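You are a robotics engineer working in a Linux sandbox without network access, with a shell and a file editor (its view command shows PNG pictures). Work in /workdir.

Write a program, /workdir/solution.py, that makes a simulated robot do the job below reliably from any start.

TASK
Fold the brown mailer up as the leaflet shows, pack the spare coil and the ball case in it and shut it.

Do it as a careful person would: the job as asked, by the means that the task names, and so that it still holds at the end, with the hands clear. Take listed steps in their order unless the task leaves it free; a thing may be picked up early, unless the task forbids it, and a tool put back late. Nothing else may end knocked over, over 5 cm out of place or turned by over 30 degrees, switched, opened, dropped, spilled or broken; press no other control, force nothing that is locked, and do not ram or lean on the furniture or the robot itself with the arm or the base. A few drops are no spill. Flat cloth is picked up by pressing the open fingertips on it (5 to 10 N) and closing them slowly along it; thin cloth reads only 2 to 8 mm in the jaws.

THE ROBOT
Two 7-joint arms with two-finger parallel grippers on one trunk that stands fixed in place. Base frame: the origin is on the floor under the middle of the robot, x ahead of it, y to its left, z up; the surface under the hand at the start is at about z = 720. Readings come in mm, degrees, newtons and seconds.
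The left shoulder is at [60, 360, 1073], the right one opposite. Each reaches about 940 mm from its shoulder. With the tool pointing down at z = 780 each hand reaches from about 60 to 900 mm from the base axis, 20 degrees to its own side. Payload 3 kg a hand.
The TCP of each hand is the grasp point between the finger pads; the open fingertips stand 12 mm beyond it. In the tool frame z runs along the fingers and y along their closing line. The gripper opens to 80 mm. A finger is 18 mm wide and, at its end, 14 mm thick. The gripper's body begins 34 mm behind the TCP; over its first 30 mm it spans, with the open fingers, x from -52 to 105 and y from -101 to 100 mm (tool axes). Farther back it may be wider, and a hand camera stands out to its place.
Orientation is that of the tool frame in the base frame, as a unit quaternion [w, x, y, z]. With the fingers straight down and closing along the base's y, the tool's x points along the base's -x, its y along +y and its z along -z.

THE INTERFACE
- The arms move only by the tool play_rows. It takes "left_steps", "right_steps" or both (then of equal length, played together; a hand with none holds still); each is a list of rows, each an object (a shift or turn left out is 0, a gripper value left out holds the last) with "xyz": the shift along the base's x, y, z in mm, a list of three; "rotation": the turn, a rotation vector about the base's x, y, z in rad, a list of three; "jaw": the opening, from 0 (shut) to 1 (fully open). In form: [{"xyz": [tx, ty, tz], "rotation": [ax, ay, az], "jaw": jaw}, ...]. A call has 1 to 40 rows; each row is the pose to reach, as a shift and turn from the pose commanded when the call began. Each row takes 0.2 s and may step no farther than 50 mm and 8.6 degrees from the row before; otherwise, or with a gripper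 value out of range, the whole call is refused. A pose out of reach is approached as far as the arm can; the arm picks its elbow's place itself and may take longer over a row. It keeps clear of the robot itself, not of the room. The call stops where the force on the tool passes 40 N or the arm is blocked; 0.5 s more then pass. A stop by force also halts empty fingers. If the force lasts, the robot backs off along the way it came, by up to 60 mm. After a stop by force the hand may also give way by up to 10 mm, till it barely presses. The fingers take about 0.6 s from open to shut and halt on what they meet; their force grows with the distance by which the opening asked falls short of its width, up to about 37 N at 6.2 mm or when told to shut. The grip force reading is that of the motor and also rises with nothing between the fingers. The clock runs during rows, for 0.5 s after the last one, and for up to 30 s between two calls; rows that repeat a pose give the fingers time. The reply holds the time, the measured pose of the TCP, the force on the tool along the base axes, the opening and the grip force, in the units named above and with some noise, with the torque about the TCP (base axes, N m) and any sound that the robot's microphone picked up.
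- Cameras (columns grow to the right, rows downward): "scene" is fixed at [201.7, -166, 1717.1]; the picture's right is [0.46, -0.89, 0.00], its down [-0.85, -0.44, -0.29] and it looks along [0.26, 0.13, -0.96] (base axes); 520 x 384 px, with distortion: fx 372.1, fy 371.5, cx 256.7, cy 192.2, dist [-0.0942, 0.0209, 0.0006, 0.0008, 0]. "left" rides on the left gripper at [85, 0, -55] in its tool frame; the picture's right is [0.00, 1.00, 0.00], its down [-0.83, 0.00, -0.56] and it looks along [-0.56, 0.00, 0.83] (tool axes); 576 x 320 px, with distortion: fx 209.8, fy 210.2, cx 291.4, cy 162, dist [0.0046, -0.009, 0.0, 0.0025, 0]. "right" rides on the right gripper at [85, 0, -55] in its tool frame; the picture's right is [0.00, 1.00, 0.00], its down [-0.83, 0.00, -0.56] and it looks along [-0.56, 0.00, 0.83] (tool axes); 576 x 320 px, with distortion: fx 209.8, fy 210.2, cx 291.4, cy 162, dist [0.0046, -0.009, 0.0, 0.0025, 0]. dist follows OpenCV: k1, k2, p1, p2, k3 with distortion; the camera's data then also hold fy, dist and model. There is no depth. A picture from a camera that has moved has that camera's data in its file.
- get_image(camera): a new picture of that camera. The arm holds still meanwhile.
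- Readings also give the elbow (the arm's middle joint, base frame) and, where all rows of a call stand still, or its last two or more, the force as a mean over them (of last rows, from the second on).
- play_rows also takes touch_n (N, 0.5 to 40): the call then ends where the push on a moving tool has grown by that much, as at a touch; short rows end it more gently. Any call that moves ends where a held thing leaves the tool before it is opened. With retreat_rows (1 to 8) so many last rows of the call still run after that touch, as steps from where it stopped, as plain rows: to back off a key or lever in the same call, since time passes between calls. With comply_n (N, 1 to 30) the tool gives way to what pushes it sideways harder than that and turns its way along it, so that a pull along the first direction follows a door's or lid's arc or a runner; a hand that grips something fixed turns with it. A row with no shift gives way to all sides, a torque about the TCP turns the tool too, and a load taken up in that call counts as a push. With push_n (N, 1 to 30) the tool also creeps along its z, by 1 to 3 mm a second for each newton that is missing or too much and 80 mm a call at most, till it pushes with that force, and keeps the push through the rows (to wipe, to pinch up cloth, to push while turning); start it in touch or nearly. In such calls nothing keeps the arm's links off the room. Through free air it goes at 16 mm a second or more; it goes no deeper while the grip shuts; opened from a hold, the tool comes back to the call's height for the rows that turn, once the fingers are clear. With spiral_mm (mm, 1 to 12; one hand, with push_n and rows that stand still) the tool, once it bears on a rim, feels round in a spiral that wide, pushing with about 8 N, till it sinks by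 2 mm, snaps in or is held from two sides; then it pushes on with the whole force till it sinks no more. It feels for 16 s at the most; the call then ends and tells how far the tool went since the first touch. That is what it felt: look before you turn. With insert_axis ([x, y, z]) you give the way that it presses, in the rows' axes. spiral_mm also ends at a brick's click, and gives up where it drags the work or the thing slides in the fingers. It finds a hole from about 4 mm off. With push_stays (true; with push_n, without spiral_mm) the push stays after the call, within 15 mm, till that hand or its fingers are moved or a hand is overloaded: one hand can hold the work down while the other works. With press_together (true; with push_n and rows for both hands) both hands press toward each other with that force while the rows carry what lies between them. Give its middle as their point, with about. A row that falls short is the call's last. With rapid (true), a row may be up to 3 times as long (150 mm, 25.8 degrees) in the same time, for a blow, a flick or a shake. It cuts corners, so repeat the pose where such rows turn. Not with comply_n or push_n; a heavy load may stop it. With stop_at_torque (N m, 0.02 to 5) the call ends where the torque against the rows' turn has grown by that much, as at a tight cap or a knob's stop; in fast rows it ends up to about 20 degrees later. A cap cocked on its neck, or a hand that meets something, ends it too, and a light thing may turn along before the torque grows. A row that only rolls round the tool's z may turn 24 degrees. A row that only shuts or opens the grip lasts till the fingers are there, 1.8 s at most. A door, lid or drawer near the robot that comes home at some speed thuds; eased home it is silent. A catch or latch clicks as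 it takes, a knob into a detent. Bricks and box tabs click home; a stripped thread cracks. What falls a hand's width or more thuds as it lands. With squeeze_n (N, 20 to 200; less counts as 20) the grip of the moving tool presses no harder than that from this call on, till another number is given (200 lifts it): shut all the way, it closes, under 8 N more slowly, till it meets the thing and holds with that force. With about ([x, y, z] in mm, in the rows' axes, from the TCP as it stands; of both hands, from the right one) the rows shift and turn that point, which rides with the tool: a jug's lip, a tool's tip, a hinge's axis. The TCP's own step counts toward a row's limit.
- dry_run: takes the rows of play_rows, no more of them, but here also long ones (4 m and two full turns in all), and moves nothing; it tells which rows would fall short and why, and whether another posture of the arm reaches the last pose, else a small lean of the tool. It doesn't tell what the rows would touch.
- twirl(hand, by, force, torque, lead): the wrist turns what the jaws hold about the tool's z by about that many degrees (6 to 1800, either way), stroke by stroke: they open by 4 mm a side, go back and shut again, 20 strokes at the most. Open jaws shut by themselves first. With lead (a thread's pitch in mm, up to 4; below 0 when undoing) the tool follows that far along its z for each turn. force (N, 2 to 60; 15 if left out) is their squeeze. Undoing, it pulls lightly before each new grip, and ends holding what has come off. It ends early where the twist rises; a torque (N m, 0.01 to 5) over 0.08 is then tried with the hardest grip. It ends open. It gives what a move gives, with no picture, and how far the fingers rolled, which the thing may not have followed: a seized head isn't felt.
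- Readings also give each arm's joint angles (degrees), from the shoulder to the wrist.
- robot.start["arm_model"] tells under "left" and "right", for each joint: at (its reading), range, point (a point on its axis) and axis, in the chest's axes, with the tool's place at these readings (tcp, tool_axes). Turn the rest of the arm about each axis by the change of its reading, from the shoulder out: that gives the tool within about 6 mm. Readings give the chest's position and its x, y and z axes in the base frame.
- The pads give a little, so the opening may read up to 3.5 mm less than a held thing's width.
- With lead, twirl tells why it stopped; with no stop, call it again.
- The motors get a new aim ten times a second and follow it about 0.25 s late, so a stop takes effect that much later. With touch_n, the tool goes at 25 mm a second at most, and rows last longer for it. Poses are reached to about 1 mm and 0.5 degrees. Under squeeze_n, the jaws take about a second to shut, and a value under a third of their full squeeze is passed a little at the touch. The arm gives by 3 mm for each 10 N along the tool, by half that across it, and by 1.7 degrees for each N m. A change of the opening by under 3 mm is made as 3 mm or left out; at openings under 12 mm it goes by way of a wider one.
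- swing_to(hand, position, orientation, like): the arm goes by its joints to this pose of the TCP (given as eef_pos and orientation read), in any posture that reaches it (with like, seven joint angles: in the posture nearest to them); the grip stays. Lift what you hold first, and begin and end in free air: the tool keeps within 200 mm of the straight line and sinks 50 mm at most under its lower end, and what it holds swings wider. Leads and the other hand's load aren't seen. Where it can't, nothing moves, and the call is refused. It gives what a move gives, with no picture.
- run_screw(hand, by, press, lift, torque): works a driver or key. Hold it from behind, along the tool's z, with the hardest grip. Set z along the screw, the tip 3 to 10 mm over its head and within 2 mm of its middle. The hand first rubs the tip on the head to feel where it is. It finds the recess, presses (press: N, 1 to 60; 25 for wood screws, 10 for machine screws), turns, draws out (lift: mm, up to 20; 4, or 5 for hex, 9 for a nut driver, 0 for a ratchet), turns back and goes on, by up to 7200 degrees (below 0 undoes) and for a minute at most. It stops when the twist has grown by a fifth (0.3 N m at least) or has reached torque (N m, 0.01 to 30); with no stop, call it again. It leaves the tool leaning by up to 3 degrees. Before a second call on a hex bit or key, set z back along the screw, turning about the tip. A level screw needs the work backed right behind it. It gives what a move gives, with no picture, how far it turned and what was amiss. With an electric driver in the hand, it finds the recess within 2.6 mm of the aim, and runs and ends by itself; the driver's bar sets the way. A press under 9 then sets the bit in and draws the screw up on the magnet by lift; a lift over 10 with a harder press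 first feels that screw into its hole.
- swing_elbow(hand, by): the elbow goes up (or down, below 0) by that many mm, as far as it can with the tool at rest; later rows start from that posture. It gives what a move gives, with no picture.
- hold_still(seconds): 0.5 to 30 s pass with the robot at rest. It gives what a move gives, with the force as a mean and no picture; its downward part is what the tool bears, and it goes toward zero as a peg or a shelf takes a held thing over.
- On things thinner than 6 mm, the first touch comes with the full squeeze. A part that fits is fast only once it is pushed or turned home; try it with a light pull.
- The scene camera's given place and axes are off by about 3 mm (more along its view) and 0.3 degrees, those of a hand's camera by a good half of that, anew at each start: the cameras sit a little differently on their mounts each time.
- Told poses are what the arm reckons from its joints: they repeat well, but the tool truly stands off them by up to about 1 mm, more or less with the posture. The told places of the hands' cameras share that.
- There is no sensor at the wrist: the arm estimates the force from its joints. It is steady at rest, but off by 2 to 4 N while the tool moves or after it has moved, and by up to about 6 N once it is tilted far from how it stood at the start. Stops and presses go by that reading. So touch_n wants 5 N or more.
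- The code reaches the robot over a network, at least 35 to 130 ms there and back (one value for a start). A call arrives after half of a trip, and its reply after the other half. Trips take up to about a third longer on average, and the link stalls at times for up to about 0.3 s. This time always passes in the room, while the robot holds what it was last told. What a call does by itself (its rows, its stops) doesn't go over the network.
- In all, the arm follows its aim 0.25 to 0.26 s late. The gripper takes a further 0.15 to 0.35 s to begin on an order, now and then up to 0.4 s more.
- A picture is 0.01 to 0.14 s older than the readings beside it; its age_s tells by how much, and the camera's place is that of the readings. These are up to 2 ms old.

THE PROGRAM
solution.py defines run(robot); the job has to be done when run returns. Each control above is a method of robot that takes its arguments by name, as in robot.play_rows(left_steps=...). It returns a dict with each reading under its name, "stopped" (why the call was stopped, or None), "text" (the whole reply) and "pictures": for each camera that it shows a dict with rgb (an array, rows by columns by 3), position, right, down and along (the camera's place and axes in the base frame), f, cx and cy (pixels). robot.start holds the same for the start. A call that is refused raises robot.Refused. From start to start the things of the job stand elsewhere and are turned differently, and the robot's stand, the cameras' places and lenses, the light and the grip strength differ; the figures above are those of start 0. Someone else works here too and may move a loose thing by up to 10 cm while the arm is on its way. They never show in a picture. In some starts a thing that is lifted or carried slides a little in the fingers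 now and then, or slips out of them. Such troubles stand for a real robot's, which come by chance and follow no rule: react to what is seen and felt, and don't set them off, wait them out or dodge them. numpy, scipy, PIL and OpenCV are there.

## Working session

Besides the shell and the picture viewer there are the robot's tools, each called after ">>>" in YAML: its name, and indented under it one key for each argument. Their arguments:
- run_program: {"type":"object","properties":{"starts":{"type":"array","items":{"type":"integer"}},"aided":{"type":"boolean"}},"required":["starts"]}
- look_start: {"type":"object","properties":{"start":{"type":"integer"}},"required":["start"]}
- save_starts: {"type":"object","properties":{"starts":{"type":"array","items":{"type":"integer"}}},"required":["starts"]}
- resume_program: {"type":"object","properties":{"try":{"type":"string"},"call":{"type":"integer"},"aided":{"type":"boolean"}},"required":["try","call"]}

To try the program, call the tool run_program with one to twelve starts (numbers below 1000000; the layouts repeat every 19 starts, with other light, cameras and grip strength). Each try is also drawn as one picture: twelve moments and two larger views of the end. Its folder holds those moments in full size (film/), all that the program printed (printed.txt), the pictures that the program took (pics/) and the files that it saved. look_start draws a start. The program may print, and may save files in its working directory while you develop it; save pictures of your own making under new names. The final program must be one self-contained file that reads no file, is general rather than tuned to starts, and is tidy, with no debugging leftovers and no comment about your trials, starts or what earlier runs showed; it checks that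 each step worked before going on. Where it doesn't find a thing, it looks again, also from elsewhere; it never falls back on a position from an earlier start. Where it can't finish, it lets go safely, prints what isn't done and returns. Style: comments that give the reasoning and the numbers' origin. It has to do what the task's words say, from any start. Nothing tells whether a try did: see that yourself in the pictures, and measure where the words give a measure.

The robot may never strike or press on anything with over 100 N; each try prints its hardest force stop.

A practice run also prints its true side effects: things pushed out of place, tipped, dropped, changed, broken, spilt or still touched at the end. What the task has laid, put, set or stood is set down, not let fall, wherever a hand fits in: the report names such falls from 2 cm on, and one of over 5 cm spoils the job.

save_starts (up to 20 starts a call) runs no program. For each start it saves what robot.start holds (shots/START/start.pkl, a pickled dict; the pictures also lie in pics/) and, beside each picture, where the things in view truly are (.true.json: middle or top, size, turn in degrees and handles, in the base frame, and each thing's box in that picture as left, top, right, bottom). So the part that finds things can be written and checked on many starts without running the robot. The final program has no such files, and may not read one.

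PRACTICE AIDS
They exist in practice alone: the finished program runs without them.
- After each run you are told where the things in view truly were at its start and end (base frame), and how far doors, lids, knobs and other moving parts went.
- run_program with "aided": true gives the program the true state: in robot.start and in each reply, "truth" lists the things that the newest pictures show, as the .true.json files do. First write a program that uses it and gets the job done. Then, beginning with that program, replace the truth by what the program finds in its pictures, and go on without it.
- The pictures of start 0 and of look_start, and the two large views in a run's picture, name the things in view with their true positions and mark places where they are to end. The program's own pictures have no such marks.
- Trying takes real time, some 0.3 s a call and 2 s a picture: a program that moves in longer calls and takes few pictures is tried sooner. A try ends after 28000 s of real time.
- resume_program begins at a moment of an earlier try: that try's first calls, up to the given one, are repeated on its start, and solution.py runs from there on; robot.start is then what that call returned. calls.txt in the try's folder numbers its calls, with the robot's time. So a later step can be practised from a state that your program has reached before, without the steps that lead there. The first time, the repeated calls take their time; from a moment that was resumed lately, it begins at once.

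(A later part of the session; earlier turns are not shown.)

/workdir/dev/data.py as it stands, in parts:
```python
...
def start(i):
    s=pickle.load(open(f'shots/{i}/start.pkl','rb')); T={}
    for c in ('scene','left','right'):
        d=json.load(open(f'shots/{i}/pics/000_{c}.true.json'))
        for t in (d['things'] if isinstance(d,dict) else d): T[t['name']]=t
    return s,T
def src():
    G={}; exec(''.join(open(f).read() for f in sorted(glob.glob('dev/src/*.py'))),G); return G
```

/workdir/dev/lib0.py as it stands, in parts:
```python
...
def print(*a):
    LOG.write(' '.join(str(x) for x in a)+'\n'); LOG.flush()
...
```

```bash
cd /workdir && cat dev/src/50_job.py dev/src/60_shut.py
```

```text
    def hold_down(self, hand, xy, away, lean, opening=50, height=110):
        """Press the card to the table with both fingertips, about 23 N, leaning away from the other hand."""
        pose = Pose(xy, CARD + HALF_FINGER * np.sin(np.radians(lean)), away, lean * heading(away), jaw=opening).on_tip()
        self.arms.travel({hand: pose.but(z=pose.z + 8)}, self.box, height)
        self.go(hand, pose.but(z=pose.z - 9.5), step=2)

    def flap_finger(self, hinge, out, floor):
        def finger(reach, z, lean=0):
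            """Where the hand is when the inner corner of its fingertip is at this place."""
            reach, z = vec(reach, z + floor - TIP) + HALF_FINGER * heading(-lean)
            return Pose(hinge + reach * heading(out), z, out, lean * heading(out)).on_tip()
        return finger

    def pick_edge(self, hand, hinge, out, length, rise=45, load=6.0, deeper=0.0):
        """Lift the free edge of a flap that lies flat, by the friction of a shut finger, and get below it."""
        holder = OTHER[hand]
        hold = self.arms.at(holder, self.box)
        finger = self.flap_finger(hinge, out, TIP)
        self.arms.travel({hand: finger(length + 8, 5).but(jaw=0)}, self.box)
        self.go(hand, finger(length + 8, -1.5), step=0.8)
        floor = self.arms.measured(hand).z
        finger = self.flap_finger(hinge, out, floor)
        self.go(hand, finger(length + 8, 2), finger(length + 5, 0.7), step=3)
        reach, lag = length + 2, 0
        while lag < load:
            reach -= np.clip(load + 1 - lag, 1.5, 4)
            if reach < length - 20:
                raise Trouble("the flap's edge is not where it was seen")
            counter = hold.but(xy=hold.xy + 3 * heading(out), z=hold.z - deeper) if lag > 1.3 else hold
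            self.arms.move({hand: [finger(reach, 0.7)], holder: [counter]}, self.box, step=1)
            lag = self.arms.lag(hand, self.box)[:2] @ heading(out)
        finger = self.flap_finger(hinge + (reach + lag - length) * heading(out), out, floor)
        self.note("loaded %.1f" % (reach + lag - length))
        self.go(hand, *(finger(*((length - 7) * heading(a) + (0, 2))) for a in np.linspace(0, rise, 12)))
        self.arms.wait(5)
        self.note("lift")
        lifted = np.linalg.norm(self.arms.lag(hand)) > 2.5
        self.go(hand, finger(*((length - 5) * heading(rise * 0.7))), finger(*((length - 2) * heading(rise / 2))), step=4)
        self.arms.move({hand: [finger(*((length + 7) * heading(rise / 2)))], holder: [hold]}, self.box, step=3)
        if not lifted:
            raise Trouble("the flap slipped off the finger")
        return finger

    def push_over(self, hand, finger, length, angle, seconds, lean):
        def behind(degrees):
            tilt = min(lean, 4 + degrees / 3)
            if degrees + tilt < 85:
                return finger(*((length - 4) * heading(degrees) - 8 * heading(90 - tilt)), tilt)
            radius = np.interp(degrees, (90, angle), (length - 11, length - 18))
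            return finger(*(radius * heading(degrees) + CARD / 2 * heading(degrees - 90) + (0, CARD / 2)), tilt)

        self.go(hand, finger(length + 7, 5, 10), finger(length - 5, 5, 10), step=4)
        self.go(hand, *map(behind, np.linspace(24, angle, 14)), step=7)
        self.arms.wait(seconds)
        self.note("over")
        self.go(hand, behind(100), behind(80), finger(length / 2 + 5, length - 8, lean), step=8)

    def loosen_side(self, side):
        hand, out = SIDE_HAND[side], 90 - side * 90
        self.hold_down(OTHER[hand], (-side * 35, 0), out + 180, 12)
        self.pick_edge(hand, vec(side * (HALF_BASE_X + WALL + WALL_TOP / 2), 0), out, INNER_WALL + WALL_TOP / 2 + 2, 55)
        self.retire()

    def front_wall(self):
        self.hold_down("left", (20, 92), 90, 12)
        finger = self.pick_edge("right", vec(26, -HALF_BASE_Y), -90, WALL, load=4.3, deeper=3.5)
        self.go("right", finger(WALL + 12, 15, 10))
        self.hold_down("left", (10, 30), 105, 28, height=35)
        self.push_over("right", finger, WALL, 157, 11, 22)
        self.note("front wall")
        self.retire()

    def back_ear(self, side):
        hand = SIDE_HAND[side]
        self.hold_down(OTHER[hand], (-side * 42, 78), 90 + side * 90, 22 if side < 0 else 15)
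        finger = self.pick_edge(hand, vec(side * EAR_HINGE, 78), 90 - side * 90, EAR)
        self.push_over(hand, finger, EAR, 146, 10, 33)
        self.note("back ear")
        self.retire()

    def front_ear(self, side):
        hand = SIDE_HAND[side]

        def pinch(degrees):
            along = 90 - side * (90 - degrees)
            return Pose(vec(side * EAR_HINGE, -HALF_BASE_Y) + 36 * heading(along), 40, along + 180)

        self.hold_down(OTHER[hand], (-side * 140, 25), 90 + side * 90, 15)
        self.arms.travel({hand: pinch(15).but(xy=pinch(0).xy - (0, 5), jaw=60)}, self.box)
        self.go(hand, pinch(15))
        self.arms.grip(hand, 0, squeeze_n=20)
        self.go(hand, *(pinch(a) for a in np.linspace(15, 140, 18)))
        self.arms.wait(9)
        self.note("over")
        self.go(hand, *(pinch(a) for a in np.linspace(140, 84, 8)))
        self.arms.grip(hand, 25)
        self.go(hand, pinch(84).but(z=110))
        self.note("front ear")
        self.retire()

    def on_back_wall(self, x, along, off, degrees):
        """A point that rides on the back wall and the lid: so far from the wall's crease and off its inner face."""
        y, z = vec(HALF_BASE_Y, CARD / 2) + turned((along, off), degrees)
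        return (x, y), z

    def lid_grip(self, hand, degrees, along=194, back=0, x=48, lean=38):
        side = SIDE[hand]
        xy, z = self.on_back_wall(side * x, along, 0, degrees)
        rotation = Rotation.from_euler("x", degrees - back - 90, degrees=True) * Pose(xy, z, 90 - side * 90, (side * lean, 0)).rotation()
        return Pose.of(xy, z, rotation)

    def back_wall(self):
        def crank(degrees, off=30):
            return Pose(*self.on_back_wall(-EAR_HINGE - 2, 36, off, degrees), 90, (0, 33 - degrees))

        self.arms.travel({"left": crank(0, 70).but(jaw=40)}, self.box)
        self.go("left", crank(0), step=15)
        self.arms.grip("left", 0, squeeze_n=200)
        self.go("left", *map(crank, np.linspace(0, 60, 21)))
        grip = self.lid_grip("right", 56, 192)
        back = -50 * grip.rotation().apply([0, 0, 1])
        self.arms.travel({"right": grip.but(xy=grip.xy + back[:2], z=grip.z + back[2], jaw=80)}, self.box, height=200)
        self.go("right", grip, step=15)
        self.arms.grip("right", 0, squeeze_n=200)
        self.note("lid pinched")
        self.go("left", *map(crank, np.linspace(60, 52, 5)))
        self.arms.grip("left", 30)
        self.go("left", crank(52).but(xy=(-95, 20), z=95), Pose((-200, -15), 130, -135))
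        self.go("right", grip.but(z=grip.z - 8), step=2)
        self.note("let go")

    def stand_back_wall(self):
        self.hold_down("left", (-135, 0), 180, 25)
        self.note("held")
        for a in (66, 76, 86):
            self.go("right", *(self.lid_grip("right", b, 194, 2) for b in np.linspace(a - 6, a, 8)), step=4)
        self.go("right", self.lid_grip("right", 94, 193, 4), step=2)
        self.go("right", self.lid_grip("right", 94, 188, 4), step=1)
        self.retire("left")
        self.note("alone")

    def straddle(self, side, out, z, lean, opening):
        """The outer pad's tip is out from the side wall's crease and z above the table."""
        q, z = vec(out, z) + opening / 2 * heading(180 - lean)
        return Pose((side * (HALF_BASE_X + q), -15), z, -90, (side * lean, 0), jaw=opening).on_tip()

    def raise_side(self, side):
        hand, root = SIDE_HAND[side], WALL + WALL_TOP / 2

        def scoop(degrees, below, opening):
            reach, z = (INNER_WALL + 2) * heading(degrees)
            return self.straddle(side, root + reach + (degrees > 60) * below / np.tan(np.radians(degrees)) * -1, z - below, (90 - degrees) / 6, opening)

        def pinch(outer, inner):
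            reach, z = WALL * heading(outer) + WALL_TOP * heading((outer + inner) / 2) + 40 * heading(inner)
            return Pose((side * (HALF_BASE_X + reach), -15), z, -90, (side * (90 - inner), 0))

        self.arms.travel({hand: self.straddle(side, root + INNER_WALL + 14, 8, 12, 70)}, self.box)
        self.go(hand, *(scoop(*a) for a in ((20, 12, 70), (35, 12, 60), (50, 13, 50), (65, 17, 40), (80, 24, 28), (90, 29, 16))), step=6)
        self.arms.move({hand: [pinch(0, 90).but(jaw=0)]}, self.box, squeeze_n=200)
        self.arms.wait(0.5)
        self.go(hand, *(pinch(a, 90 + a / 4) for a in np.linspace(5, 88, 17)), step=6)
        self.arms.wait(6)
        self.note("raised")
        self.go(hand, *(pinch(a, 90 + a / 4) for a in np.linspace(80, 45, 5)), step=10)
        self.arms.grip(hand, 50)
        now = self.arms.at(hand, self.box)
        self.go(hand, now.but(z=now.z + 45), self.straddle(side, 115, 115, 33, 45))
        self.note("side")

    def roll_side(self, side):
        hand = SIDE_HAND[side]
        path = ((115, 60, 33, 45), (50, 46, 33, 45), (1.4, 46, 33, 45), (1.4, 44, 16, 42), (1.4, 42, 0, 36), (1.4, 32, 0, 30), (1.4, 26, 0, 24))
        self.go(hand, *(self.straddle(side, *a) for a in path), step=6, turn=4, yielding=True)
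        astride = self.straddle(side, 1.4, 26, 0, 9.4)
        self.go(hand, astride.but(jaw=8), step=2, yielding=True)
        self.arms.wait(0.5)
        self.note("narrow")
        astride, clicks = astride.but(jaw=None), self.arms.clicks
        for _ in range(12):
            self.go(hand, astride.but(z=self.arms.measured(hand).z - 11), step=0.8, yielding=True)
            self.arms.wait(3)
            self.note("press")
            if self.arms.clicks >= clicks + 2:
                break
        self.arms.wait(5)
        self.go(hand, astride.but(z=self.arms.measured(hand).z), step=3, yielding=True)
        self.arms.grip(hand, 30)
        self.go(hand, astride.but(z=90), Pose((side * 200, -15), 110, -90))
        self.retire(hand)
        self.note("rolled")

    def take_lid(self, hand, x=48, along=192, lean=38):
        grip = self.lid_grip(hand, 90, along, x=x, lean=lean)
        back = -45 * grip.rotation().apply([0, 0, 1])
        self.arms.travel({hand: grip.but(xy=grip.xy + back[:2], z=grip.z + back[2], jaw=70)}, self.box, height=230)
        self.go(hand, grip, step=15)
        self.arms.grip(hand, 0, squeeze_n=200)
        self.go(hand, grip.but(z=grip.z - 5), step=1)
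        self.note("lid taken")

    def drop_lid(self, hand):
        now = self.arms.measured(hand, self.box)
        self.go(hand, now, step=2)
        self.arms.grip(hand, 50)
        back = -50 * now.rotation().apply([0, 0, 1])
        self.go(hand, now.but(xy=now.xy + back[:2], z=now.z + back[2]), step=15)
        self.retire(hand)
        self.note("lid free")

    def pack(self, hand, xy, camera, x, width):
        side = SIDE[hand]
        grasp = Pose(xy, 6, camera, 6 * heading(camera), jaw=min(width + 30, 80)).on_tip()
        self.arms.travel({hand: grasp.but(z=60)})
        self.arms.move({hand: [grasp]}, step=10)
        held = self.arms.grip(hand, 0, squeeze_n=25)
        self.note("held %.1f" % held)
        place = Pose((x, -2), 22.5, -90, (0, -6)).on_tip()
        now = self.arms.at(hand, self.box)
        self.go(hand, now.but(z=45), place.but(xy=(side * 250, -15), z=45), place.but(xy=(side * 180, -15), z=95), place.but(z=95), step=25)
        self.go(hand, place, step=8)
        self.note("low")
        self.arms.grip(hand, held + 7)
        self.go(hand, place.but(z=100))
        self.retire(hand)
        self.note("packed")

    def wing(self, side, angle=157, z=128):
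        hand = SIDE_HAND[side]

        def behind(degrees, gap=0.0, s=44):
            x, y = turned((s, CARD / 2 + gap + 10), -degrees)
            front = np.interp(degrees, (20, 140), (0, 28))
            out = np.interp(degrees, (20, 140), (50, 40))
            return Pose((side * (77 + x), HALF_BASE_Y + y), z, -90, (side * out, -front), jaw=0).on_tip()

        start = behind(0, 12)
        self.go(hand, start.but(xy=(side * 260, -15), z=140), start.but(xy=start.xy + (side * 70, 0)), start)
        self.go(hand, *map(behind, np.linspace(0, 30, 6)), step=3)
        self.note("broken")
        self.go(hand, *map(behind, np.linspace(30, angle, 18)), step=6)
        self.arms.wait(10)
        self.note("over")
        self.go(hand, *map(behind, np.linspace(angle, 70, 6)), step=15)
        self.go(hand, behind(70).but(xy=(side * 200, -15), z=140))
        self.retire(hand)
        self.note("wing")

    @staticmethod
    def on_flap(lid, flap, along, off=0.0):
        """(y, z) of a point that rides on the tuck flap: so far from its crease and off its outer face."""
        return vec(HALF_BASE_Y, CARD / 2 + WALL) + LID * heading(90 + lid) + turned((along, -off), 90 + lid + flap)

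    def bend_flap(self, hand, angle=85, x=0, along=35, lean=-15):
        def pinch(flap, press=4):
            y, z = self.on_flap(0, flap, along)
            rotation = Rotation.from_euler("x", flap, degrees=True) * self.lid_grip(hand, 90, lean=lean).rotation()
            return Pose.of((SIDE[hand] * x, y), z - press, rotation)

        self.take_lid(hand, x, 163 + along, lean)
        self.go(hand, *map(pinch, np.linspace(0, angle, 19)), step=4)
        self.arms.wait(9)
        self.note("flap over")
        self.go(hand, *(pinch(a, 0) for a in np.linspace(angle - 5, 0.6 * angle, 7)))
        self.arms.grip(hand, 40)
        now = self.arms.at(hand, self.box)
        back = -50 * now.rotation().apply([0, 0, 1])
        self.go(hand, now.but(xy=now.xy + back[:2], z=now.z + back[2]), step=15)
        self.go(hand, Pose((SIDE[hand] * 170, -40), 220, -90 + SIDE[hand] * 45))
        self.retire(hand)
        self.note("flap")

    def astride_lid(self, hand, front, rear, sag=2.0):
        """The pose that puts the inner edges of the two fingertips at these points (y, z)."""
        y, z = (front + rear) / 2
        lean = np.degrees(np.arctan2(*(rear - front)[::-1]))
        return Pose((0, y), z - sag, 90 - SIDE[hand] * 90, (0, -lean), jaw=min(np.linalg.norm(rear - front), 80)).on_tip()

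    def shut(self, hand):
        def on_lid(lid, along):
            return vec(HALF_BASE_Y, CARD / 2 + WALL) + turned((along, -CARD / 2), 90 + lid)

        def folding(flap, opening=66):
            front = self.on_flap(0, flap, 34, CARD / 2)
            return self.astride_lid(hand, front, front + opening * heading(-36))

        def closing(lid, flap=111):
            return self.astride_lid(hand, self.on_flap(lid, flap, 34, CARD / 2), on_lid(lid, 62))

        def pressing(lid, lean, sag=2):
            rear = on_lid(lid, 62)
            return self.astride_lid(hand, rear - closing(0).jaw * heading(lean), rear, sag)

        self.arms.travel({hand: folding(30)}, self.box, height=240)
        self.go(hand, *map(folding, np.linspace(40, 105, 14)), step=4)
        self.note("folded")
        self.go(hand, *(folding(105, opening) for opening in (62, 58, 54, 50)), closing(4, 108), closing(8))
        self.note("gripped")
        self.go(hand, *map(closing, np.linspace(11, 40, 11)), step=5)
        self.note("40")
        self.go(hand, *map(closing, np.linspace(43, 64, 9)), step=5)
        self.note("entry")
        self.go(hand, pressing(68, 17), pressing(73, 11), pressing(80, 5), step=3, yielding=True)
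        self.note("in")
        for a in ((90, 0, 3), (90, 0, 8)):
            self.go(hand, pressing(*a), step=2, yielding=True)
            self.note("press %s" % (a,))
        self.arms.wait(10)
        self.note("dwell")
        self.go(hand, pressing(90, 0, 0), pressing(90, 0, -4), step=2, yielding=True)
        self.note("up")
        self.go(hand, pressing(90, 0, -20), step=2, yielding=True)
        self.note("up")
        self.retire(hand)
        self.arms.wait(20)
        self.note("end")
```

```bash
cd /workdir && cat dev/hook.py dev/x.py build.py last.sh dev/smoke.py
```

```text
import pickle, os, zlib
LOG = open('log.txt', 'w')
np.set_printoptions(precision=1, suppress=True, linewidth=200)
def log(*a):
    LOG.write(' '.join(str(x) for x in a) + '\n'); LOG.flush()
class Proxy:
    def __init__(s, robot, n):
        s.r, s.n, s.start, s.Refused, s.T, s.rec = robot, n, robot.start, robot.Refused, {}, []
        s.seen(robot.start)
    def seen(s, r):
        t = r.get('truth'); s.new = {}
        if t:
            for x in (t['things'] if isinstance(t, dict) else t): s.new[x['name'].replace('brown mailer ', '')] = x
        s.T.update(s.new)
    def __getattr__(s, k):
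        def f(**kw):
            r = getattr(s.r, k)(**kw); s.n += 1; s.seen(r); s.last = r
            if k == 'play_rows':
                s.rec.append((s.n, kw, {h: r[h + '_joint angles'] for h in SHOULDER}, {h: (r[h + '_eef_pos'], r[h + '_orientation']) for h in SHOULDER}))
                extra = [l for l in r['text'].split('\n') if not l.startswith(('left_', 'right_', 'chest', 'clock', 'left joints', 'right joints', 'truth', 'stops so far'))]
                if extra: log('   !', s.n, [e.split(' (the readings')[0][:200] for e in extra])
            return r
        return f
def ini(k): return ''.join(w[0] for w in k.split())
def note(self, tag='', cams=None):
    p = self.arms.robot; T = {}
    for c in CAMS if cams is None else cams:
        r = p.get_image(camera=c); T.update(p.new)
    m = T.get('brown mailer'); r = self.arms.reading
    s = '%d t=%.0f %s:' % (p.n, r['clock'], tag)
    if m and self.mailer: s += ' box(%.0f %.0f %.0f)%s' % (*self.box.local(m['centre'][:2]), wrap(m['yaw'] - self.box.yaw), ' z%.0f tilt%s' % (m['centre'][2] - 721, m['tilt']) if m['tilt'] or m['centre'][2] > 722.5 else '')
    s += ' ' + ' '.join('%s=%.0f' % (ini(k), v['now']) for k, v in sorted(T.items()) if 'now' in v and abs(v['now']) > 1.5) + ' || '
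    for h in SHOULDER:
        if not self.mailer: break
        a, b = self.arms.measured(h, self.box), self.arms.at(h, self.box); F = np.array(r[h + '_wrist_force']); q = r[h + '_joint angles']
        s += '%s(%.0f %.0f %.0f) e(%.0f %.0f %.0f) F(%.0f %.0f %.0f) w%.0f | ' % (h[0], *a.xy, a.z, *(a.position() - b.position()), *turned(F[:2], -self.box.yaw), F[2], r[h + '_gripper_width'])
    log(s.replace('-0 ','0 ').replace('-0)','0)'))
Job.note = note
_snap = Job.snapshot
def snapshot(self, hand):
    r = _snap(self, hand); p = self.arms.robot; self.shots = (getattr(self, 'shots', []) + [(r, dict(p.new))])[-8:]; return r
Job.snapshot = snapshot
def recent(self, n):
    T = {}
    for _, t in self.shots[-n:]: T.update(t)
    return T
def seen(self, views, unsure, st, found):
    p = self.arms.robot; T = recent(self, len(views)); m = T.get('brown mailer')
    pickle.dump(([s for s, _ in self.shots[-len(views):]], self.edge, self.mailer, unsure, T), open('look_%03d.pkl' % p.n, 'wb'))
    s = '%d t=%.0f LOOK %.2f (%.0f %.0f %.0f)' % (p.n, self.arms.reading['clock'], found, st['x'], st['y'], st['yaw'])
    if m: s += ' err(%.1f %.1f %.1f)' % (*frame_of(st).local(m['centre'][:2]), wrap(m['yaw'] - st['yaw']))
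    for k in CREASES:
        t = T.get(k.replace(' wing', ' lid wing'), {}).get('now')
        if k in unsure or (t is not None and abs(t - st.get(k, 0)) > 6): s += ' %s=%.0f/%s' % (ini(k), st.get(k, 0), '?' if t is None else '%.0f' % t)
    log(s)
Job.seen = seen
def seen_item(self, name, view, st, score, found):
    m = recent(self, 1).get({'coil': 'spare coil', 'case': 'ball case'}[name]); p = self.arms.robot
    pickle.dump((self.shots[-1], self.edge, self.mailer, name), open('item_%03d.pkl' % p.n, 'wb'))
    log(p.n, 'ITEM %s %.2f %.2f (%.0f %.0f %.0f)' % (name, score, found, st['x'], st['y'], st['yaw']), m and 'err(%.1f %.1f %.0f)' % (m['centre'][0] - st['x'], m['centre'][1] - st['y'], wrap(2 * (m['yaw'] - st['yaw'])) / 2))
Job.seen_item = seen_item
def true_frame(job, cams=('scene',)):
    p = job.arms.robot
    for c in cams: p.get_image(camera=c)
    m = p.T['brown mailer']; job.mailer.update(x=m['centre'][0], y=m['centre'][1], yaw=m['yaw'])
def run(robot):
    p = Proxy(robot, CALL); job = Job(p)
    if STATE:
        st = pickle.loads(zlib.decompress(STATE))
        job.arms.aim = {h: Pose(**v) for h, v in st.pop('aim').items()}; job.arms.jaw = st.pop('jaw'); vars(job).update(st)
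        if job.plan is not None: pl = Plan.__new__(Plan); pl.ground = job.plan; job.plan = pl
    try:
        for stage in STAGES:
            exec(stage, globals(), {'job': job, 'p': p})
            st = {k: v for k, v in vars(job).items() if k not in ('arms', 'shots')}
            st['plan'] = job.plan and (job.plan.ground > .5); st['jaw'] = job.arms.jaw; st['aim'] = {h: vars(v) for h, v in job.arms.aim.items()}
            open('state_%d.pkl' % p.n, 'wb').write(zlib.compress(pickle.dumps(st))); log('== call', p.n, 'after', stage)
    except Trouble as e:
        log('TROUBLE', e); job.note('trouble', ('scene', 'left', 'right'))
    except Exception:
        import traceback; log(''.join(traceback.format_exc().splitlines(True)[-7:]))
    finally:
        pickle.dump(p.rec, open('rec.pkl', 'wb'))
def brief(job, h, tag=''):
    a, b = job.arms.measured(h, job.box), job.arms.at(h, job.box); r = job.arms.reading; F = np.array(r[h + '_wrist_force'])
    log(job.arms.robot.n, tag, 'cmd', np.r_[b.xy, b.z], 'is', np.r_[a.xy, a.z], 'F', np.r_[turned(F[:2], -job.box.yaw), F[2]], 'w', r[h + '_gripper_width'], 'T', np.array(r[h + '_torque']).round(2).tolist())
def prep(job):
    job.survey(); w = job.work_place(); log('edge', job.edge, 'work', w.xy, job.mailer, job.items)
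    for name in ITEMS:
        if job.in_the_way(name): job.set_aside(name); log('aside', job.items[name])
    job.retire_to_lookout(); job.look()
    for _ in range(3):
        if not job.placed(): job.slide_blank(); job.look()
"""build.py [--from RUN CALL] [--cams a,b] stage... : development build;  build.py final : the real one"""
import sys,glob
src=''.join(open(f).read() for f in sorted(glob.glob('dev/src/*.py')))
a=sys.argv[1:]
if a==['final']:
    open('solution.py','w').write(src); sys.exit()
call,state,cams=0,None,('scene',)
while a[0].startswith('--'):
    if a[0]=='--from':
        call=int(a[2]); state=open(glob.glob('runs/%s*/state_%d.pkl'%(a[1],call))[0],'rb').read(); a=a[3:]
    else: cams=tuple(a[1].split(',')); a=a[2:]
open('solution.py','w').write(src+'\nCALL=%d\nSTATE=%r\nCAMS=%r\nSTAGES=%r\n'%(call,state,cams,a)+open('dev/hook.py').read()+open('dev/x.py').read())
cd /workdir; n=${1:-$(ls runs | tail -1 | cut -c1-3)}; for d in runs/${n}_*; do echo "## $d"; cat $d/log.txt | sed -E 's/np.float64\(([-0-9]+)\.[0-9]*\)/\1/g'; tail -5 $d/printed.txt; done
"""offline smoke test with drawn pictures: python3 dev/smoke.py  (runs the current solution.py dev build)"""
import sys,os,pickle,numpy as np,cv2; sys.path.insert(0,'dev'); from scipy.spatial.transform import Rotation as Rot
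st=pickle.load(open('shots/4/start.pkl','rb')); code=open('solution.py').read(); os.makedirs('/tmp/sm',exist_ok=True); os.chdir('/tmp/sm')
G={}; exec(code,G); H=('left','right')
class R:
    class Refused(Exception): pass
    def __init__(s): s.start=st; s.c={h:(np.array(st[h+'_eef_pos']),Rot.from_quat(np.roll(st[h+'_orientation'],-1))) for h in H}; s.w=dict.fromkeys(H,80); s.t=0
    def reply(s):
        r={'stopped':None,'text':'','clock':s.t}
        for h in H:
            p,q=s.c[h]; r.update({h+'_eef_pos':p,h+'_orientation':np.roll(q.as_quat(),1),h+'_gripper_width':s.w[h] or (40 if h=='right' else 50),h+'_wrist_force':[0,0,0],h+'_joint angles':[0]*7})
        return r
    def hold_still(s,seconds): s.t+=seconds; return s.reply()
    def play_rows(s,**k):
        for h in H:
            for r in k.get(h+'_steps',[]): s.w[h]=r.get('jaw',s.w[h]/80)*80; s.t+=.2
            if h+'_steps' in k: r=k[h+'_steps'][-1]; s.c[h]=(s.c[h][0]+r['xyz'],Rot.from_rotvec(r['rotation'])*s.c[h][1])
        return s.reply()
    def get_image(s,camera):
        if camera=='scene': return {'pictures':st['pictures']}
        p,q=s.c[camera]; c={**st['pictures'][camera],'position':p+q.apply([85,0,-55]),'right':q.apply([0,1,0]),'down':q.apply([-.829,0,-.559]),'along':q.apply([-.559,0,.829])}
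        v=G['View'](c); im=np.zeros((320,576,3),np.uint8)+np.uint8(200); job=JOB[0]; pr=G['prism']
        for x in range(300,1000,50):
            for y in range(-550,600,50):
                so=pr([(x,y),(x+51,y),(x+51,y+51),(x,y+51)],720,720)
                if v.depth(so).min()>50 and not(x>=790 and abs(y)<200): im[v.mask([so])]=(85,112,95)
        im[v.mask(G['mailer_shape'](job.mailer or dict(x=593,y=95,yaw=88)))]=(125,115,85)
        im[v.mask(G['coil_shape'](job.items.get('coil',dict(x=722,y=269,yaw=0))))]=(40,42,42)
        im[v.mask(G['case_shape'](job.items.get('case',dict(x=458,y=-235,yaw=-19))))]=(160,80,40)
        return {'pictures':{camera:{**c,'rgb':im}}}
JOB=[]; init=G['Job'].__init__
def i2(s,r): init(s,r); JOB.append(s)
G['Job'].__init__=i2; G['run'](R()); os.system('cat log.txt | cut -c1-200')
```

```bash
cd /workdir && ./last.sh 062 && ls runs/062_start17 && head -40 runs/062_start17/calls.txt | cut -c1-150; ls snaps | head -30; cat dev/t2.py
```

```text
## runs/062_start17
6 t=6 survey 0.81 1.03 [0.99, 0.78]:  || 
edge 250 work [385.  20.] {'x': 375, 'y': 139, 'yaw': 275} {'case': {'x': 640.0, 'y': -280.0, 'yaw': 150.0}, 'coil': {'x': 575.0, 'y': 300.0, 'yaw': 0.0}}
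8 ITEM coil 0.85 0.94 (578 298 1) err(1.4 2.2 -77)
11 t=14 held 49.2:  || l(-139 215 18) e(0 0 0) F(1 0 1) w49 | r(495 237 330) e(0 0 0) F(2 1 -1) w80 | 
aside {'x': 470, 'y': 365, 'yaw': 0}
18 t=23 LOOK 1.14 (377 140 276) err(-1.2 0.4 -0.6)
   ! 21 ['stopped in row 3 (left hand): the force on the tool passed its limit at 40 N']
   ! 23 ['stopped in row 4 (left hand): the force on the tool passed its limit at 40 N']
   ! 25 ['stopped in row 3 (left hand): the force on the tool passed its limit at 40 N']
TROUBLE stopped in row 3 (left hand): the force on the tool passed its limit at 40 N (the readings are from after the stop); the commanded pose is now the measured one
28 t=32 trouble: box(13 1 0)  || l(22 45 15) e(0 0 0) F(3 -1 0) w80 | r(353 -62 330) e(0 0 0) F(0 1 -1) w80 | 
## runs/062_start4
6 t=6 survey 0.92 1.01 [1.0, 0.86]:  || 
edge 300 work [450.  20.] {'x': 593, 'y': 92, 'yaw': 87} {'case': {'x': 460.0, 'y': -235.0, 'yaw': 150.0}, 'coil': {'x': 725.0, 'y': 265.0, 'yaw': 0.0}}
8 ITEM case 0.93 0.81 (459 -238 -19) err(-0.7 3.4 0)
11 t=19 held 39.7:  || l(239 -57 330) e(0 0 0) F(-2 0 1) w80 | r(-336 122 18) e(0 0 0) F(1 0 3) w40 | 
   ! 15 ['the right forearm leant on something, up to 5 N']
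aside {'x': 440, 'y': -320, 'yaw': -19}
18 t=29 LOOK 1.01 (595 93 88) err(2.2 1.8 0.4)
   ! 24 ['the right forearm leant on something, up to 4 N']
26 t=52 LOOK 0.08 (426 59 -101) err(-23.5 103.8 -145.8)
26 t=52 LOOK 0.16 (471 75 -138) err(-36.8 50.6 -108.7)
TROUBLE the mailer does not look as it should
29 t=52 trouble: box(-49 78 -152)  || l(-240 -16 330) e(0 -1 0) F(2 -1 2) w80 | r(240 -15 330) e(0 0 0) F(0 -3 -1) w80 | 
calls.txt
film
film.png
item_008.pkl
log.txt
look_018.pkl
pics
printed.txt
rec.pkl
solution.py
1 3.8 s play_rows
2 3.8 s get_image
3 3.9 s get_image
4 6.2 s play_rows
5 6.3 s get_image
6 6.3 s get_image
7 9.5 s play_rows
8 9.6 s get_image
9 11.0 s play_rows
10 12.1 s play_rows
11 14.0 s play_rows
12 16.4 s play_rows
13 17.5 s play_rows
14 18.9 s play_rows
15 22.1 s play_rows
16 23.2 s play_rows
17 23.3 s get_image
18 23.4 s get_image
19 26.3 s play_rows
20 27.7 s play_rows
21 28.8 s play_rows
22 29.5 s play_rows
23 30.7 s play_rows
24 31.5 s play_rows
25 32.5 s play_rows
26 32.5 s get_image
27 32.6 s get_image
28 32.7 s get_image
survey_0.pkl
survey_1.pkl
survey_10.pkl
survey_11.pkl
survey_12.pkl
survey_13.pkl
survey_14.pkl
survey_15.pkl
survey_16.pkl
survey_17.pkl
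survey_18.pkl
survey_2.pkl
survey_3.pkl
survey_4.pkl
survey_5.pkl
survey_6.pkl
survey_7.pkl
survey_8.pkl
survey_9.pkl
import sys,time; sys.path.insert(0,'dev'); from data import *
globals().update(src()); np.set_printoptions(precision=0,suppress=True,linewidth=200)
FI={h:finger_shape(Pose((520, -SIDE[h] * 250), 330, -SIDE[h] * 90, (0, SIDE[h] * 15)),80) for h in SIDE}
for i in range(19):
    P,_,_=pickle.load(open(f'snaps/survey_{i}.pkl','rb')); s,T=start(i); t=time.time()
    class R: start=s
    A=Arms(R); pics=[(P[h],FI[h]) for h in SIDE]+[(s['pictures'][h],finger_shape(A.aim[h],80)) for h in SIDE]
    edge=Plan([View(*p) for p in pics]).front_edge(); V=[View(*p,edge) for p in pics]; pl=Plan(V); o='%2d e%d '%(i,edge)
    for n,name,shape,turns,sym in (('brown mailer','card',mailer_shape,range(0,360,5),360),('spare coil','coil',coil_shape,[0],1e-3),('ball case','case',case_shape,range(0,180,30),180)):
        st,q=pl.find(name,shape,turns,edge); m=T[n]
        err=lambda st:np.array([st['x']-m['centre'][0],st['y']-m['centre'][1],(st['yaw']-m['yaw']+sym/2)%sym-sym/2])
        o+='%s %.2f '%(err(st),q)
        if name=='card':
            o+='(flip %.2f)'%pl.find(name,shape,st['yaw']+np.arange(40,321,5),edge)[1]
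            r,q=refine(V,'card',mailer_shape,st,{'x':20,'y':20,'yaw':10}); o+='%s %.2f'%(err(r),q)
            pl.add_ground(mailer_shape(r)); o+=' foot %d'%pl.X[pl.obstacles(edge)&(abs(pl.Y)<250)].min()
        else:
            sv=dict(pl.maps); pl.maps[name]=pl.maps[name]*(np.hypot(pl.X-st['x'],pl.Y-st['y'])>70); o+='(2nd %.2f)'%pl.find(name,shape,turns,edge)[1]; pl.maps=sv
        o+=' | '
    print(o)
```

View /workdir/start0/pics/000_scene.png

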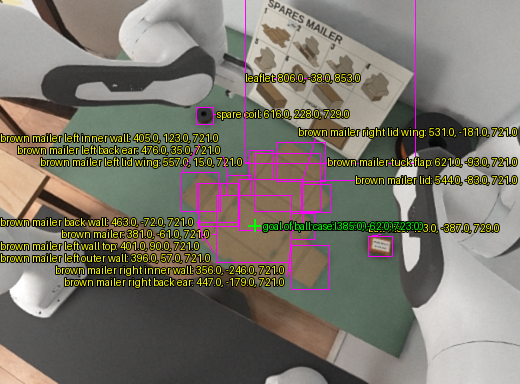

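```bash
cd /workdir && cat dev/data.py && cat > /tmp/l.py <<'E'
import sys; sys.path.insert(0,'dev'); from data import *
globals().update(src())
for i in range(19):
    s,T=start(i); m=T['brown mailer']; 
    print(i, 'mailer',np.round(m['centre'][:2]),round(m['yaw']), 'coil',np.round(T['spare coil']['centre'][:2]),'case',np.round(T['ball case']['centre'][:2]),round(T['ball case']['yaw']),'leaf',np.round(T['leaflet']['centre'][:2]),round(T['leaflet']['yaw']), [k for k in T if 'mailer' not in k])
E
python3 /tmp/l.py; python3 dev/t2.py | cut -c1-140
```

```text
import json,pickle,glob,sys,numpy as np,cv2
def start(i):
    s=pickle.load(open(f'shots/{i}/start.pkl','rb')); T={}
    for c in ('scene','left','right'):
        d=json.load(open(f'shots/{i}/pics/000_{c}.true.json'))
        for t in (d['things'] if isinstance(d,dict) else d): T[t['name']]=t
    return s,T
def src():
    G={}; exec(''.join(open(f).read() for f in sorted(glob.glob('dev/src/*.py'))),G); return G
0 mailer [381. -61.] -98 coil [616. 228.] case [ 493. -387.] -76 leaf [806. -38.] -97 ['spare coil', 'ball case', 'leaflet']
1 mailer [446.  64.] -103 coil [523. 398.] case [ 646. -158.] 46 leaf [861.   2.] -95 ['spare coil', 'ball case', 'leaflet']
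 0 e250 [-1.  6. -2.] 0.77 (flip 0.60)[-1. -2.  0.] 0.99 foot 700 | [-1. -3.  0.] 0.87 (2nd 0.45) | [-3. -3. 16.] 0.99 (2nd 0.61) | 
 1 e300 [-1.  1. -2.] 0.89 (flip 0.69)[-2.  1. -0.] 0.97 foot 760 | [2. 2. 0.] 0.85 (2nd 0.45) | [ 4. -2. 14.] 1.00 (2nd 0.62) | 
 2 e350 [-2.  3. -1.] 0.91 (flip 0.72)[-2. -1. -1.] 1.00 foot 830 | [ 4.  5. -0.] 0.87 (2nd 0.45) | [-2.  0. 39.] 0.98 (2nd 0.63) | 
 3 e250 [ 4.  1. -3.] 0.76 (flip 0.64)[-1. -1. -0.] 0.97 foot 710 | [-1. -1.  0.] 0.90 (2nd 0.45) | [ 1. -3.  3.] 0.88 (2nd 0.62) | 
 4 e300 [ 7. -5. -3.] 0.89 (flip 0.69)[-0. -1. -1.] 1.02 foot 785 | [ 8.  1. -0.] 0.83 (2nd 0.45) | [ -3.   0. -11.] 0.97 (2nd 0.62) | 
 5 e255 [ 3.  3. -2.] 0.79 (flip 0.64)[ 3.  0. -0.] 1.00 foot 725 | [-2. -1.  0.] 0.93 (2nd 0.45) | [ 2.  2. 21.] 0.91 (2nd 0.62) | 
 6 e450 [0. 2. 1.] 0.91 (flip 0.72)[ 1.  0. -0.] 1.04 foot 930 | [ 9.  2. -0.] 0.85 (2nd 0.45) | [ 2. -3. 17.] 0.99 (2nd 0.62) | 
 7 e350 [4. 0. 0.] 0.93 (flip 0.69)[ 2. -0. -0.] 0.98 foot 840 | [ 1.  2. -0.] 0.80 (2nd 0.46) | [ 8.  1. 12.] 1.00 (2nd 0.62) | 
 8 e350 [ 7.  2. -2.] 0.82 (flip 0.68)[ 1. -1.  0.] 0.98 foot 835 | [1. 1. 0.] 0.85 (2nd 0.46) | [  1.  -6. -27.] 0.92 (2nd 0.62) | 
 9 e250 [-4.  1. -1.] 0.83 (flip 0.65)[-2. -0.  0.] 0.99 foot 725 | [-4. -3.  0.] 0.86 (2nd 0.45) | [ 1. -2. -3.] 1.00 (2nd 0.61) | 
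10 e350 [5. 1. 0.] 0.88 (flip 0.70)[ 1.  2. -0.] 1.11 foot 820 | [2. 7. 0.] 0.87 (2nd 0.47) | [ 1. -1. 17.] 0.99 (2nd 0.61) | 
11 e350 [ 6.  2. -1.] 0.81 (flip 0.68)[-2. -0.  0.] 0.98 foot 815 | [2. 2. 0.] 0.88 (2nd 0.45) | [ 3. -8. 24.] 0.97 (2nd 0.62) | 
12 e250 [ 3.  4. -2.] 0.83 (flip 0.65)[-0. -1. -0.] 1.00 foot 730 | [-1.  4.  0.] 0.92 (2nd 0.45) | [ 4. -1. 21.] 0.99 (2nd 0.61) | 
13 e450 [ 2. -5.  2.] 0.84 (flip 0.65)[ 2. -1.  0.] 0.97 foot 935 | [ 4.  3. -0.] 0.92 (2nd 0.45) | [ 1.  1. 21.] 0.96 (2nd 0.61) | 
14 e350 [-8. -5.  2.] 0.92 (flip 0.68)[3. 0. 0.] 1.00 foot 815 | [-2.  1.  0.] 0.83 (2nd 0.44) | [ 5. -4.  5.] 0.97 (2nd 0.62) | 
15 e350 [4. 4. 0.] 0.88 (flip 0.67)[ 1.  1. -0.] 1.00 foot 795 | [2. 4. 0.] 0.87 (2nd 0.48) | [ 5.  0. 22.] 0.99 (2nd 0.61) | 
16 e450 [ 5.  2. -1.] 0.83 (flip 0.67)[ 0.  0. -0.] 1.01 foot 885 | [12.  8.  0.] 0.92 (2nd 0.44) | [ 5.  2. 12.] 0.97 (2nd 0.61) | 
17 e250 [ 3. -1.  0.] 0.75 (flip 0.61)[ 2. -2.  1.] 1.21 foot 680 | [1. 0. 0.] 0.79 (2nd 0.46) | [  8.  -1. -22.] 1.00 (2nd 0.61) | 
18 e350 [ 5. -1. -1.] 0.75 (flip 0.64)[ 1. -0. -0.] 0.99 foot 805 | [4. 3. 0.] 0.90 (2nd 0.45) | [8. 1. 5.] 1.00 (2nd 0.62) | Traceback (most recent call last):
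  File "/tmp/l.py", line 5, in <module>
    print(i, 'mailer',np.round(m['centre'][:2]),round(m['yaw']), 'coil',np.round(T['spare coil']['centre'][:2]),'case',np.round(T['ball case']['centre'][:2]),round(T['ball case']['yaw']),'leaf',np.round(T['leaflet']['centre'][:2]),round(T['leaflet']['yaw']), [k for k in T if 'mailer' not in k])
                                                                                                                                                                                                           ~^^^^^^^^^^^
KeyError: 'leaflet'
```

```bash
cd /workdir && cat > /tmp/l.py <<'E'
import sys; sys.path.insert(0,'dev'); from data import *
for i in range(19):
    s,T=start(i); m=T['brown mailer']; L=T.get('leaflet')
    print(i, 'mailer',np.round(m['centre'][:2]),round(m['yaw']), 'coil',np.round(T['spare coil']['centre'][:2]),'case',np.round(T['ball case']['centre'][:2]),round(T['ball case']['yaw']),'leaf',L and (np.round(L['centre'][:2]),round(L['yaw'])))
E
python3 /tmp/l.py; cat dev/kin.py; cat dev/fake.py
```

```text
0 mailer [381. -61.] -98 coil [616. 228.] case [ 493. -387.] -76 leaf (array([806., -38.]), -97)
1 mailer [446.  64.] -103 coil [523. 398.] case [ 646. -158.] 46 leaf (array([861.,   2.]), -95)
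2 mailer [567. -53.] 11 coil [656. 315.] case [ 467. -215.] 171 leaf None
3 mailer [471. -26.] 53 coil [541. 336.] case [ 444. -322.] -93 leaf (array([808.,  69.]), -94)
4 mailer [593.  95.] 88 coil [722. 269.] case [ 458. -235.] -19 leaf None
5 mailer [447. -53.] -8 coil [482. 386.] case [ 458. -287.] 129 leaf (array([820.,  39.]), -89)
6 mailer [710. 143.] 104 coil [676. 418.] case [ 708. -247.] -167 leaf None
7 mailer [521.  25.] -95 coil [614. 223.] case [ 662. -241.] -132 leaf None
8 mailer [508.  38.] -168 coil [549. 324.] case [ 539. -274.] -93 leaf None
9 mailer [504.  99.] -169 coil [509. 328.] case [ 554. -368.] -57 leaf None
10 mailer [530.  34.] 170 coil [583. 333.] case [ 619. -319.] 13 leaf None
11 mailer [504. -37.] 26 coil [603. 268.] case [ 537. -367.] 96 leaf None
12 mailer [412.  16.] -78 coil [576. 246.] case [ 616. -269.] 99 leaf None
13 mailer [593.  75.] -132 coil [721. 412.] case [ 704. -171.] 99 leaf None
14 mailer [573.   5.] -142 coil [497. 309.] case [ 630. -276.] 145 leaf None
15 mailer [491.  86.] -125 coil [633. 281.] case [ 600. -195.] -172 leaf None
16 mailer [635. -32.] 71 coil [893. 382.] case [ 795. -177.] -162 leaf None
17 mailer [377. 141.] -85 coil [579. 300.] case [ 642. -284.] 172 leaf None
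18 mailer [485.  96.] 116 coil [576. 362.] case [ 702. -296.] 25 leaf None
import numpy as np
from scipy.spatial.transform import Rotation as Rot
def rotm(a,t):
    K=np.array([[0,-a[2],a[1]],[a[2],0,-a[0]],[-a[1],a[0],0]]); return np.eye(3)+np.sin(t)*K+(1-np.cos(t))*K@K
class Arm:
    def __init__(s,start,h):
        m=start['arm_model'][h]; c=np.array(start['chest position'])
        s.at=np.array(m['at']); s.P=np.array(m['point'])+c; s.A=np.array(m['axis']); s.A/=np.linalg.norm(s.A,axis=1)[:,None]
        s.tcp=np.array(m['tcp'])+c; s.R=np.array(m['tool_axes']).T; s.lim=np.array(m['range'])
    def fk(s,q):
        R=np.eye(3); t=np.zeros(3); P=[]; A=[]; F=[]
        for i in range(7):
            p=R@s.P[i]+t; a=R@s.A[i]; P.append(p); A.append(a)
            Q=rotm(a,np.radians(q[i]-s.at[i])); R=Q@R; t=Q@(t-p)+p; F.append((R,t))
        return R@s.tcp+t,R@s.R,np.array(P),np.array(A)
    def follow(s,q,p,R,W=np.ones(7),n=3):
        q=np.array(q,float)
        for _ in range(n):
            t,Q,P,A=s.fk(q); J=np.vstack([np.cross(A,t-P).T/1000,A.T])
            e=np.r_[(p-t)/1000,Rot.from_matrix(R@Q.T).as_rotvec()]
            q+=np.degrees(W*(J.T@np.linalg.solve((J*W)@J.T+1e-5*np.eye(6),e)))
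        return q
"""offline stand-in: kinematics only. usage: python3 dev/fake.py X Y YAW stage..."""
import pickle,sys,glob,numpy as np
sys.path.insert(0,'dev'); from kin import Arm; import model
from scipy.spatial.transform import Rotation as Rot
st=pickle.load(open('shots/7/start.pkl','rb')); ARM={h:Arm(st,h) for h in('left','right')}
RAD={'fore':51,'hub':51,'plate':48,'l6':51,'l7':51,'palm':36,'cam':30,'fing':14}
def segs(h,q):
    t,R,P,A=ARM[h].fk(q); z=R[:,2]
    M=np.array([A[4],-A[5]]).T; s=np.linalg.lstsq(M,P[5]-P[4],rcond=None)[0]; W=P[4]+A[4]*s[0]
    top=t+z*((W-t)@z); f=A[4]*np.sign(A[4]@(W-P[3])); a=A[5]*(1 if h=='right' else -1)
    return {'fore':(W-384*f,W-200*f),'hub':(W,W+85*a),'plate':(W+75*a,W-200*f+20*a),'l6':(W,top),'l7':(top-z*30,t-z*125),'palm':(t-z*65-R[:,1]*70,t-z*65+R[:,1]*70),'cam':(t-z*65-R[:,0]*25,t-z*65+R[:,0]*82),'fing':(t,t-z*40)},P[3]
U=np.linspace(0,1,14)[:,None]
def cloud(h,q):
    S,E=segs(h,q); return np.vstack([a+(b-a)*U for a,b in S.values()]),np.repeat([RAD[k] for k in S],14),[k for k in S for _ in range(14)],E
class Fake:
    C=None
    class Refused(Exception): pass
    def __init__(s):
        s.q={h:np.array(st[h+'_joint angles']) for h in ARM}; s.cmd={h:ARM[h].fk(s.q[h])[:2] for h in ARM}; s.n=0; s.t=0; s.w={h:80 for h in ARM}; s.start=s.reply(); s.reset()
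    def reset(s): s.worst=(999,); s.lim=(999,); s.elb=0; s.far=0; s.err=0; s.low={}
    def reply(s):
        r={'stopped':None,'text':'','clock':s.t}
        for h in ARM:
            p,R=s.cmd[h]; r[h+'_eef_pos']=[p[0],p[1],max(p[2],732.3)]; r[h+'_orientation']=np.roll(Rot.from_matrix(R).as_quat(),1); r[h+'_gripper_width']=max(s.w[h],2.8); r[h+'_wrist_force']=[0,0,15]; r[h+'_joint angles']=s.q[h]
        return r
    def hold_still(s,seconds): s.t+=seconds; return s.reply()
    def play_rows(s,**k):
        s.n+=1; base=dict(s.cmd); hs=[h for h in ARM if h+'_steps' in k]; N=len(k[hs[0]+'_steps']); s.t+=N*.2+.6
        for i in range(N):
            for h in hs:
                r=k[h+'_steps'][i]; p=base[h][0]+r['xyz']; R=Rot.from_rotvec(r['rotation']).as_matrix()@base[h][1]
                s.cmd[h]=(p,R); s.q[h]=ARM[h].follow(s.q[h],p,R); s.w[h]=r.get('jaw',s.w[h]/80)*80
                s.err=max(s.err,np.linalg.norm(ARM[h].fk(s.q[h])[0]-p))
                m=np.minimum(s.q[h]-ARM[h].lim[:,0],ARM[h].lim[:,1]-s.q[h]); s.lim=min(s.lim,(round(m.min()),h[0],'q%d'%(m.argmin()+1),s.n))
                if s.C:
                    Y=Rot.from_euler('z',-s.job.box.yaw,degrees=True).as_matrix()
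                    for k_,v in model.gaps(Y@(p-[*s.job.box.xy,720]),Y@R,s.w[h],s.C).items():
                        k_=h[0]+':'+k_[0]+'/'+k_[1]; s.low[k_]=min(s.low.get(k_,(999,)),(round(v),s.n,i+1))
            (a,ra,na,_),(b,rb,nb,E)=cloud('left',s.q['left']),cloud('right',s.q['right'])
            D=np.linalg.norm(a[:,None]-b[None],axis=2)-ra[:,None]-rb[None]; u,v=np.unravel_index(D.argmin(),D.shape)
            s.worst=min(s.worst,(round(D.min()),na[u],nb[v],s.n,i+1)); s.elb=min(s.elb,round(E[1]))
            for c,r_,n_ in((a,ra,na),(b,rb,nb)):
                s.far=max(s.far,round((c[:,0]+r_)[c[:,2]-r_<990].max(initial=0)))
        return s.reply()
def load():
    G={}; exec(''.join(open(f).read() for f in sorted(glob.glob('dev/src/*.py'))).replace('while lag < load:','while reach > length - 6:').replace('if not lifted:','if False:')+open('dev/x.py').read()+'\nlog=brief=true_frame=lambda *a:0',G); return G
def check(x,y,yaw,stages,G=None):
    G=G or load(); f=Fake(); job=G['Job'](f); f.job=job; G['DRY']=True; job.box=G['Frame']((x,y),yaw); job.retire(); out=[]
    for s in stages:
        if s[0]=='@':
            a={k:float(v) for k,v in (x.split('=') for x in s[1:].split() if '=' in x)}; skip=[x[1:] for x in s[1:].split() if x[0]=='-']
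            f.C={n:P for n,P in model.cloud(a).items() if P[:,2].max()>4 and n not in skip}; continue
        f.reset(); t=f.t; exec(s,G,{'job':job}); out.append('%-28s gap%s lim%s elbowY%d far%+d err%.0f t%.0f'%(s[:28],f.worst,f.lim,f.elb,f.far-x,f.err,f.t-t)+''.join('\n     %s %s'%(k,v) for k,v in sorted(f.low.items(),key=lambda t:t[1])[:7] if v[0]<5))
    return out
if __name__=='__main__':
    G=load()
    for x in sys.argv[1].split(','):
        print('base x',x); print('\n'.join(check(float(x),float(sys.argv[2]),float(sys.argv[3]),sys.argv[4:],G)))
```

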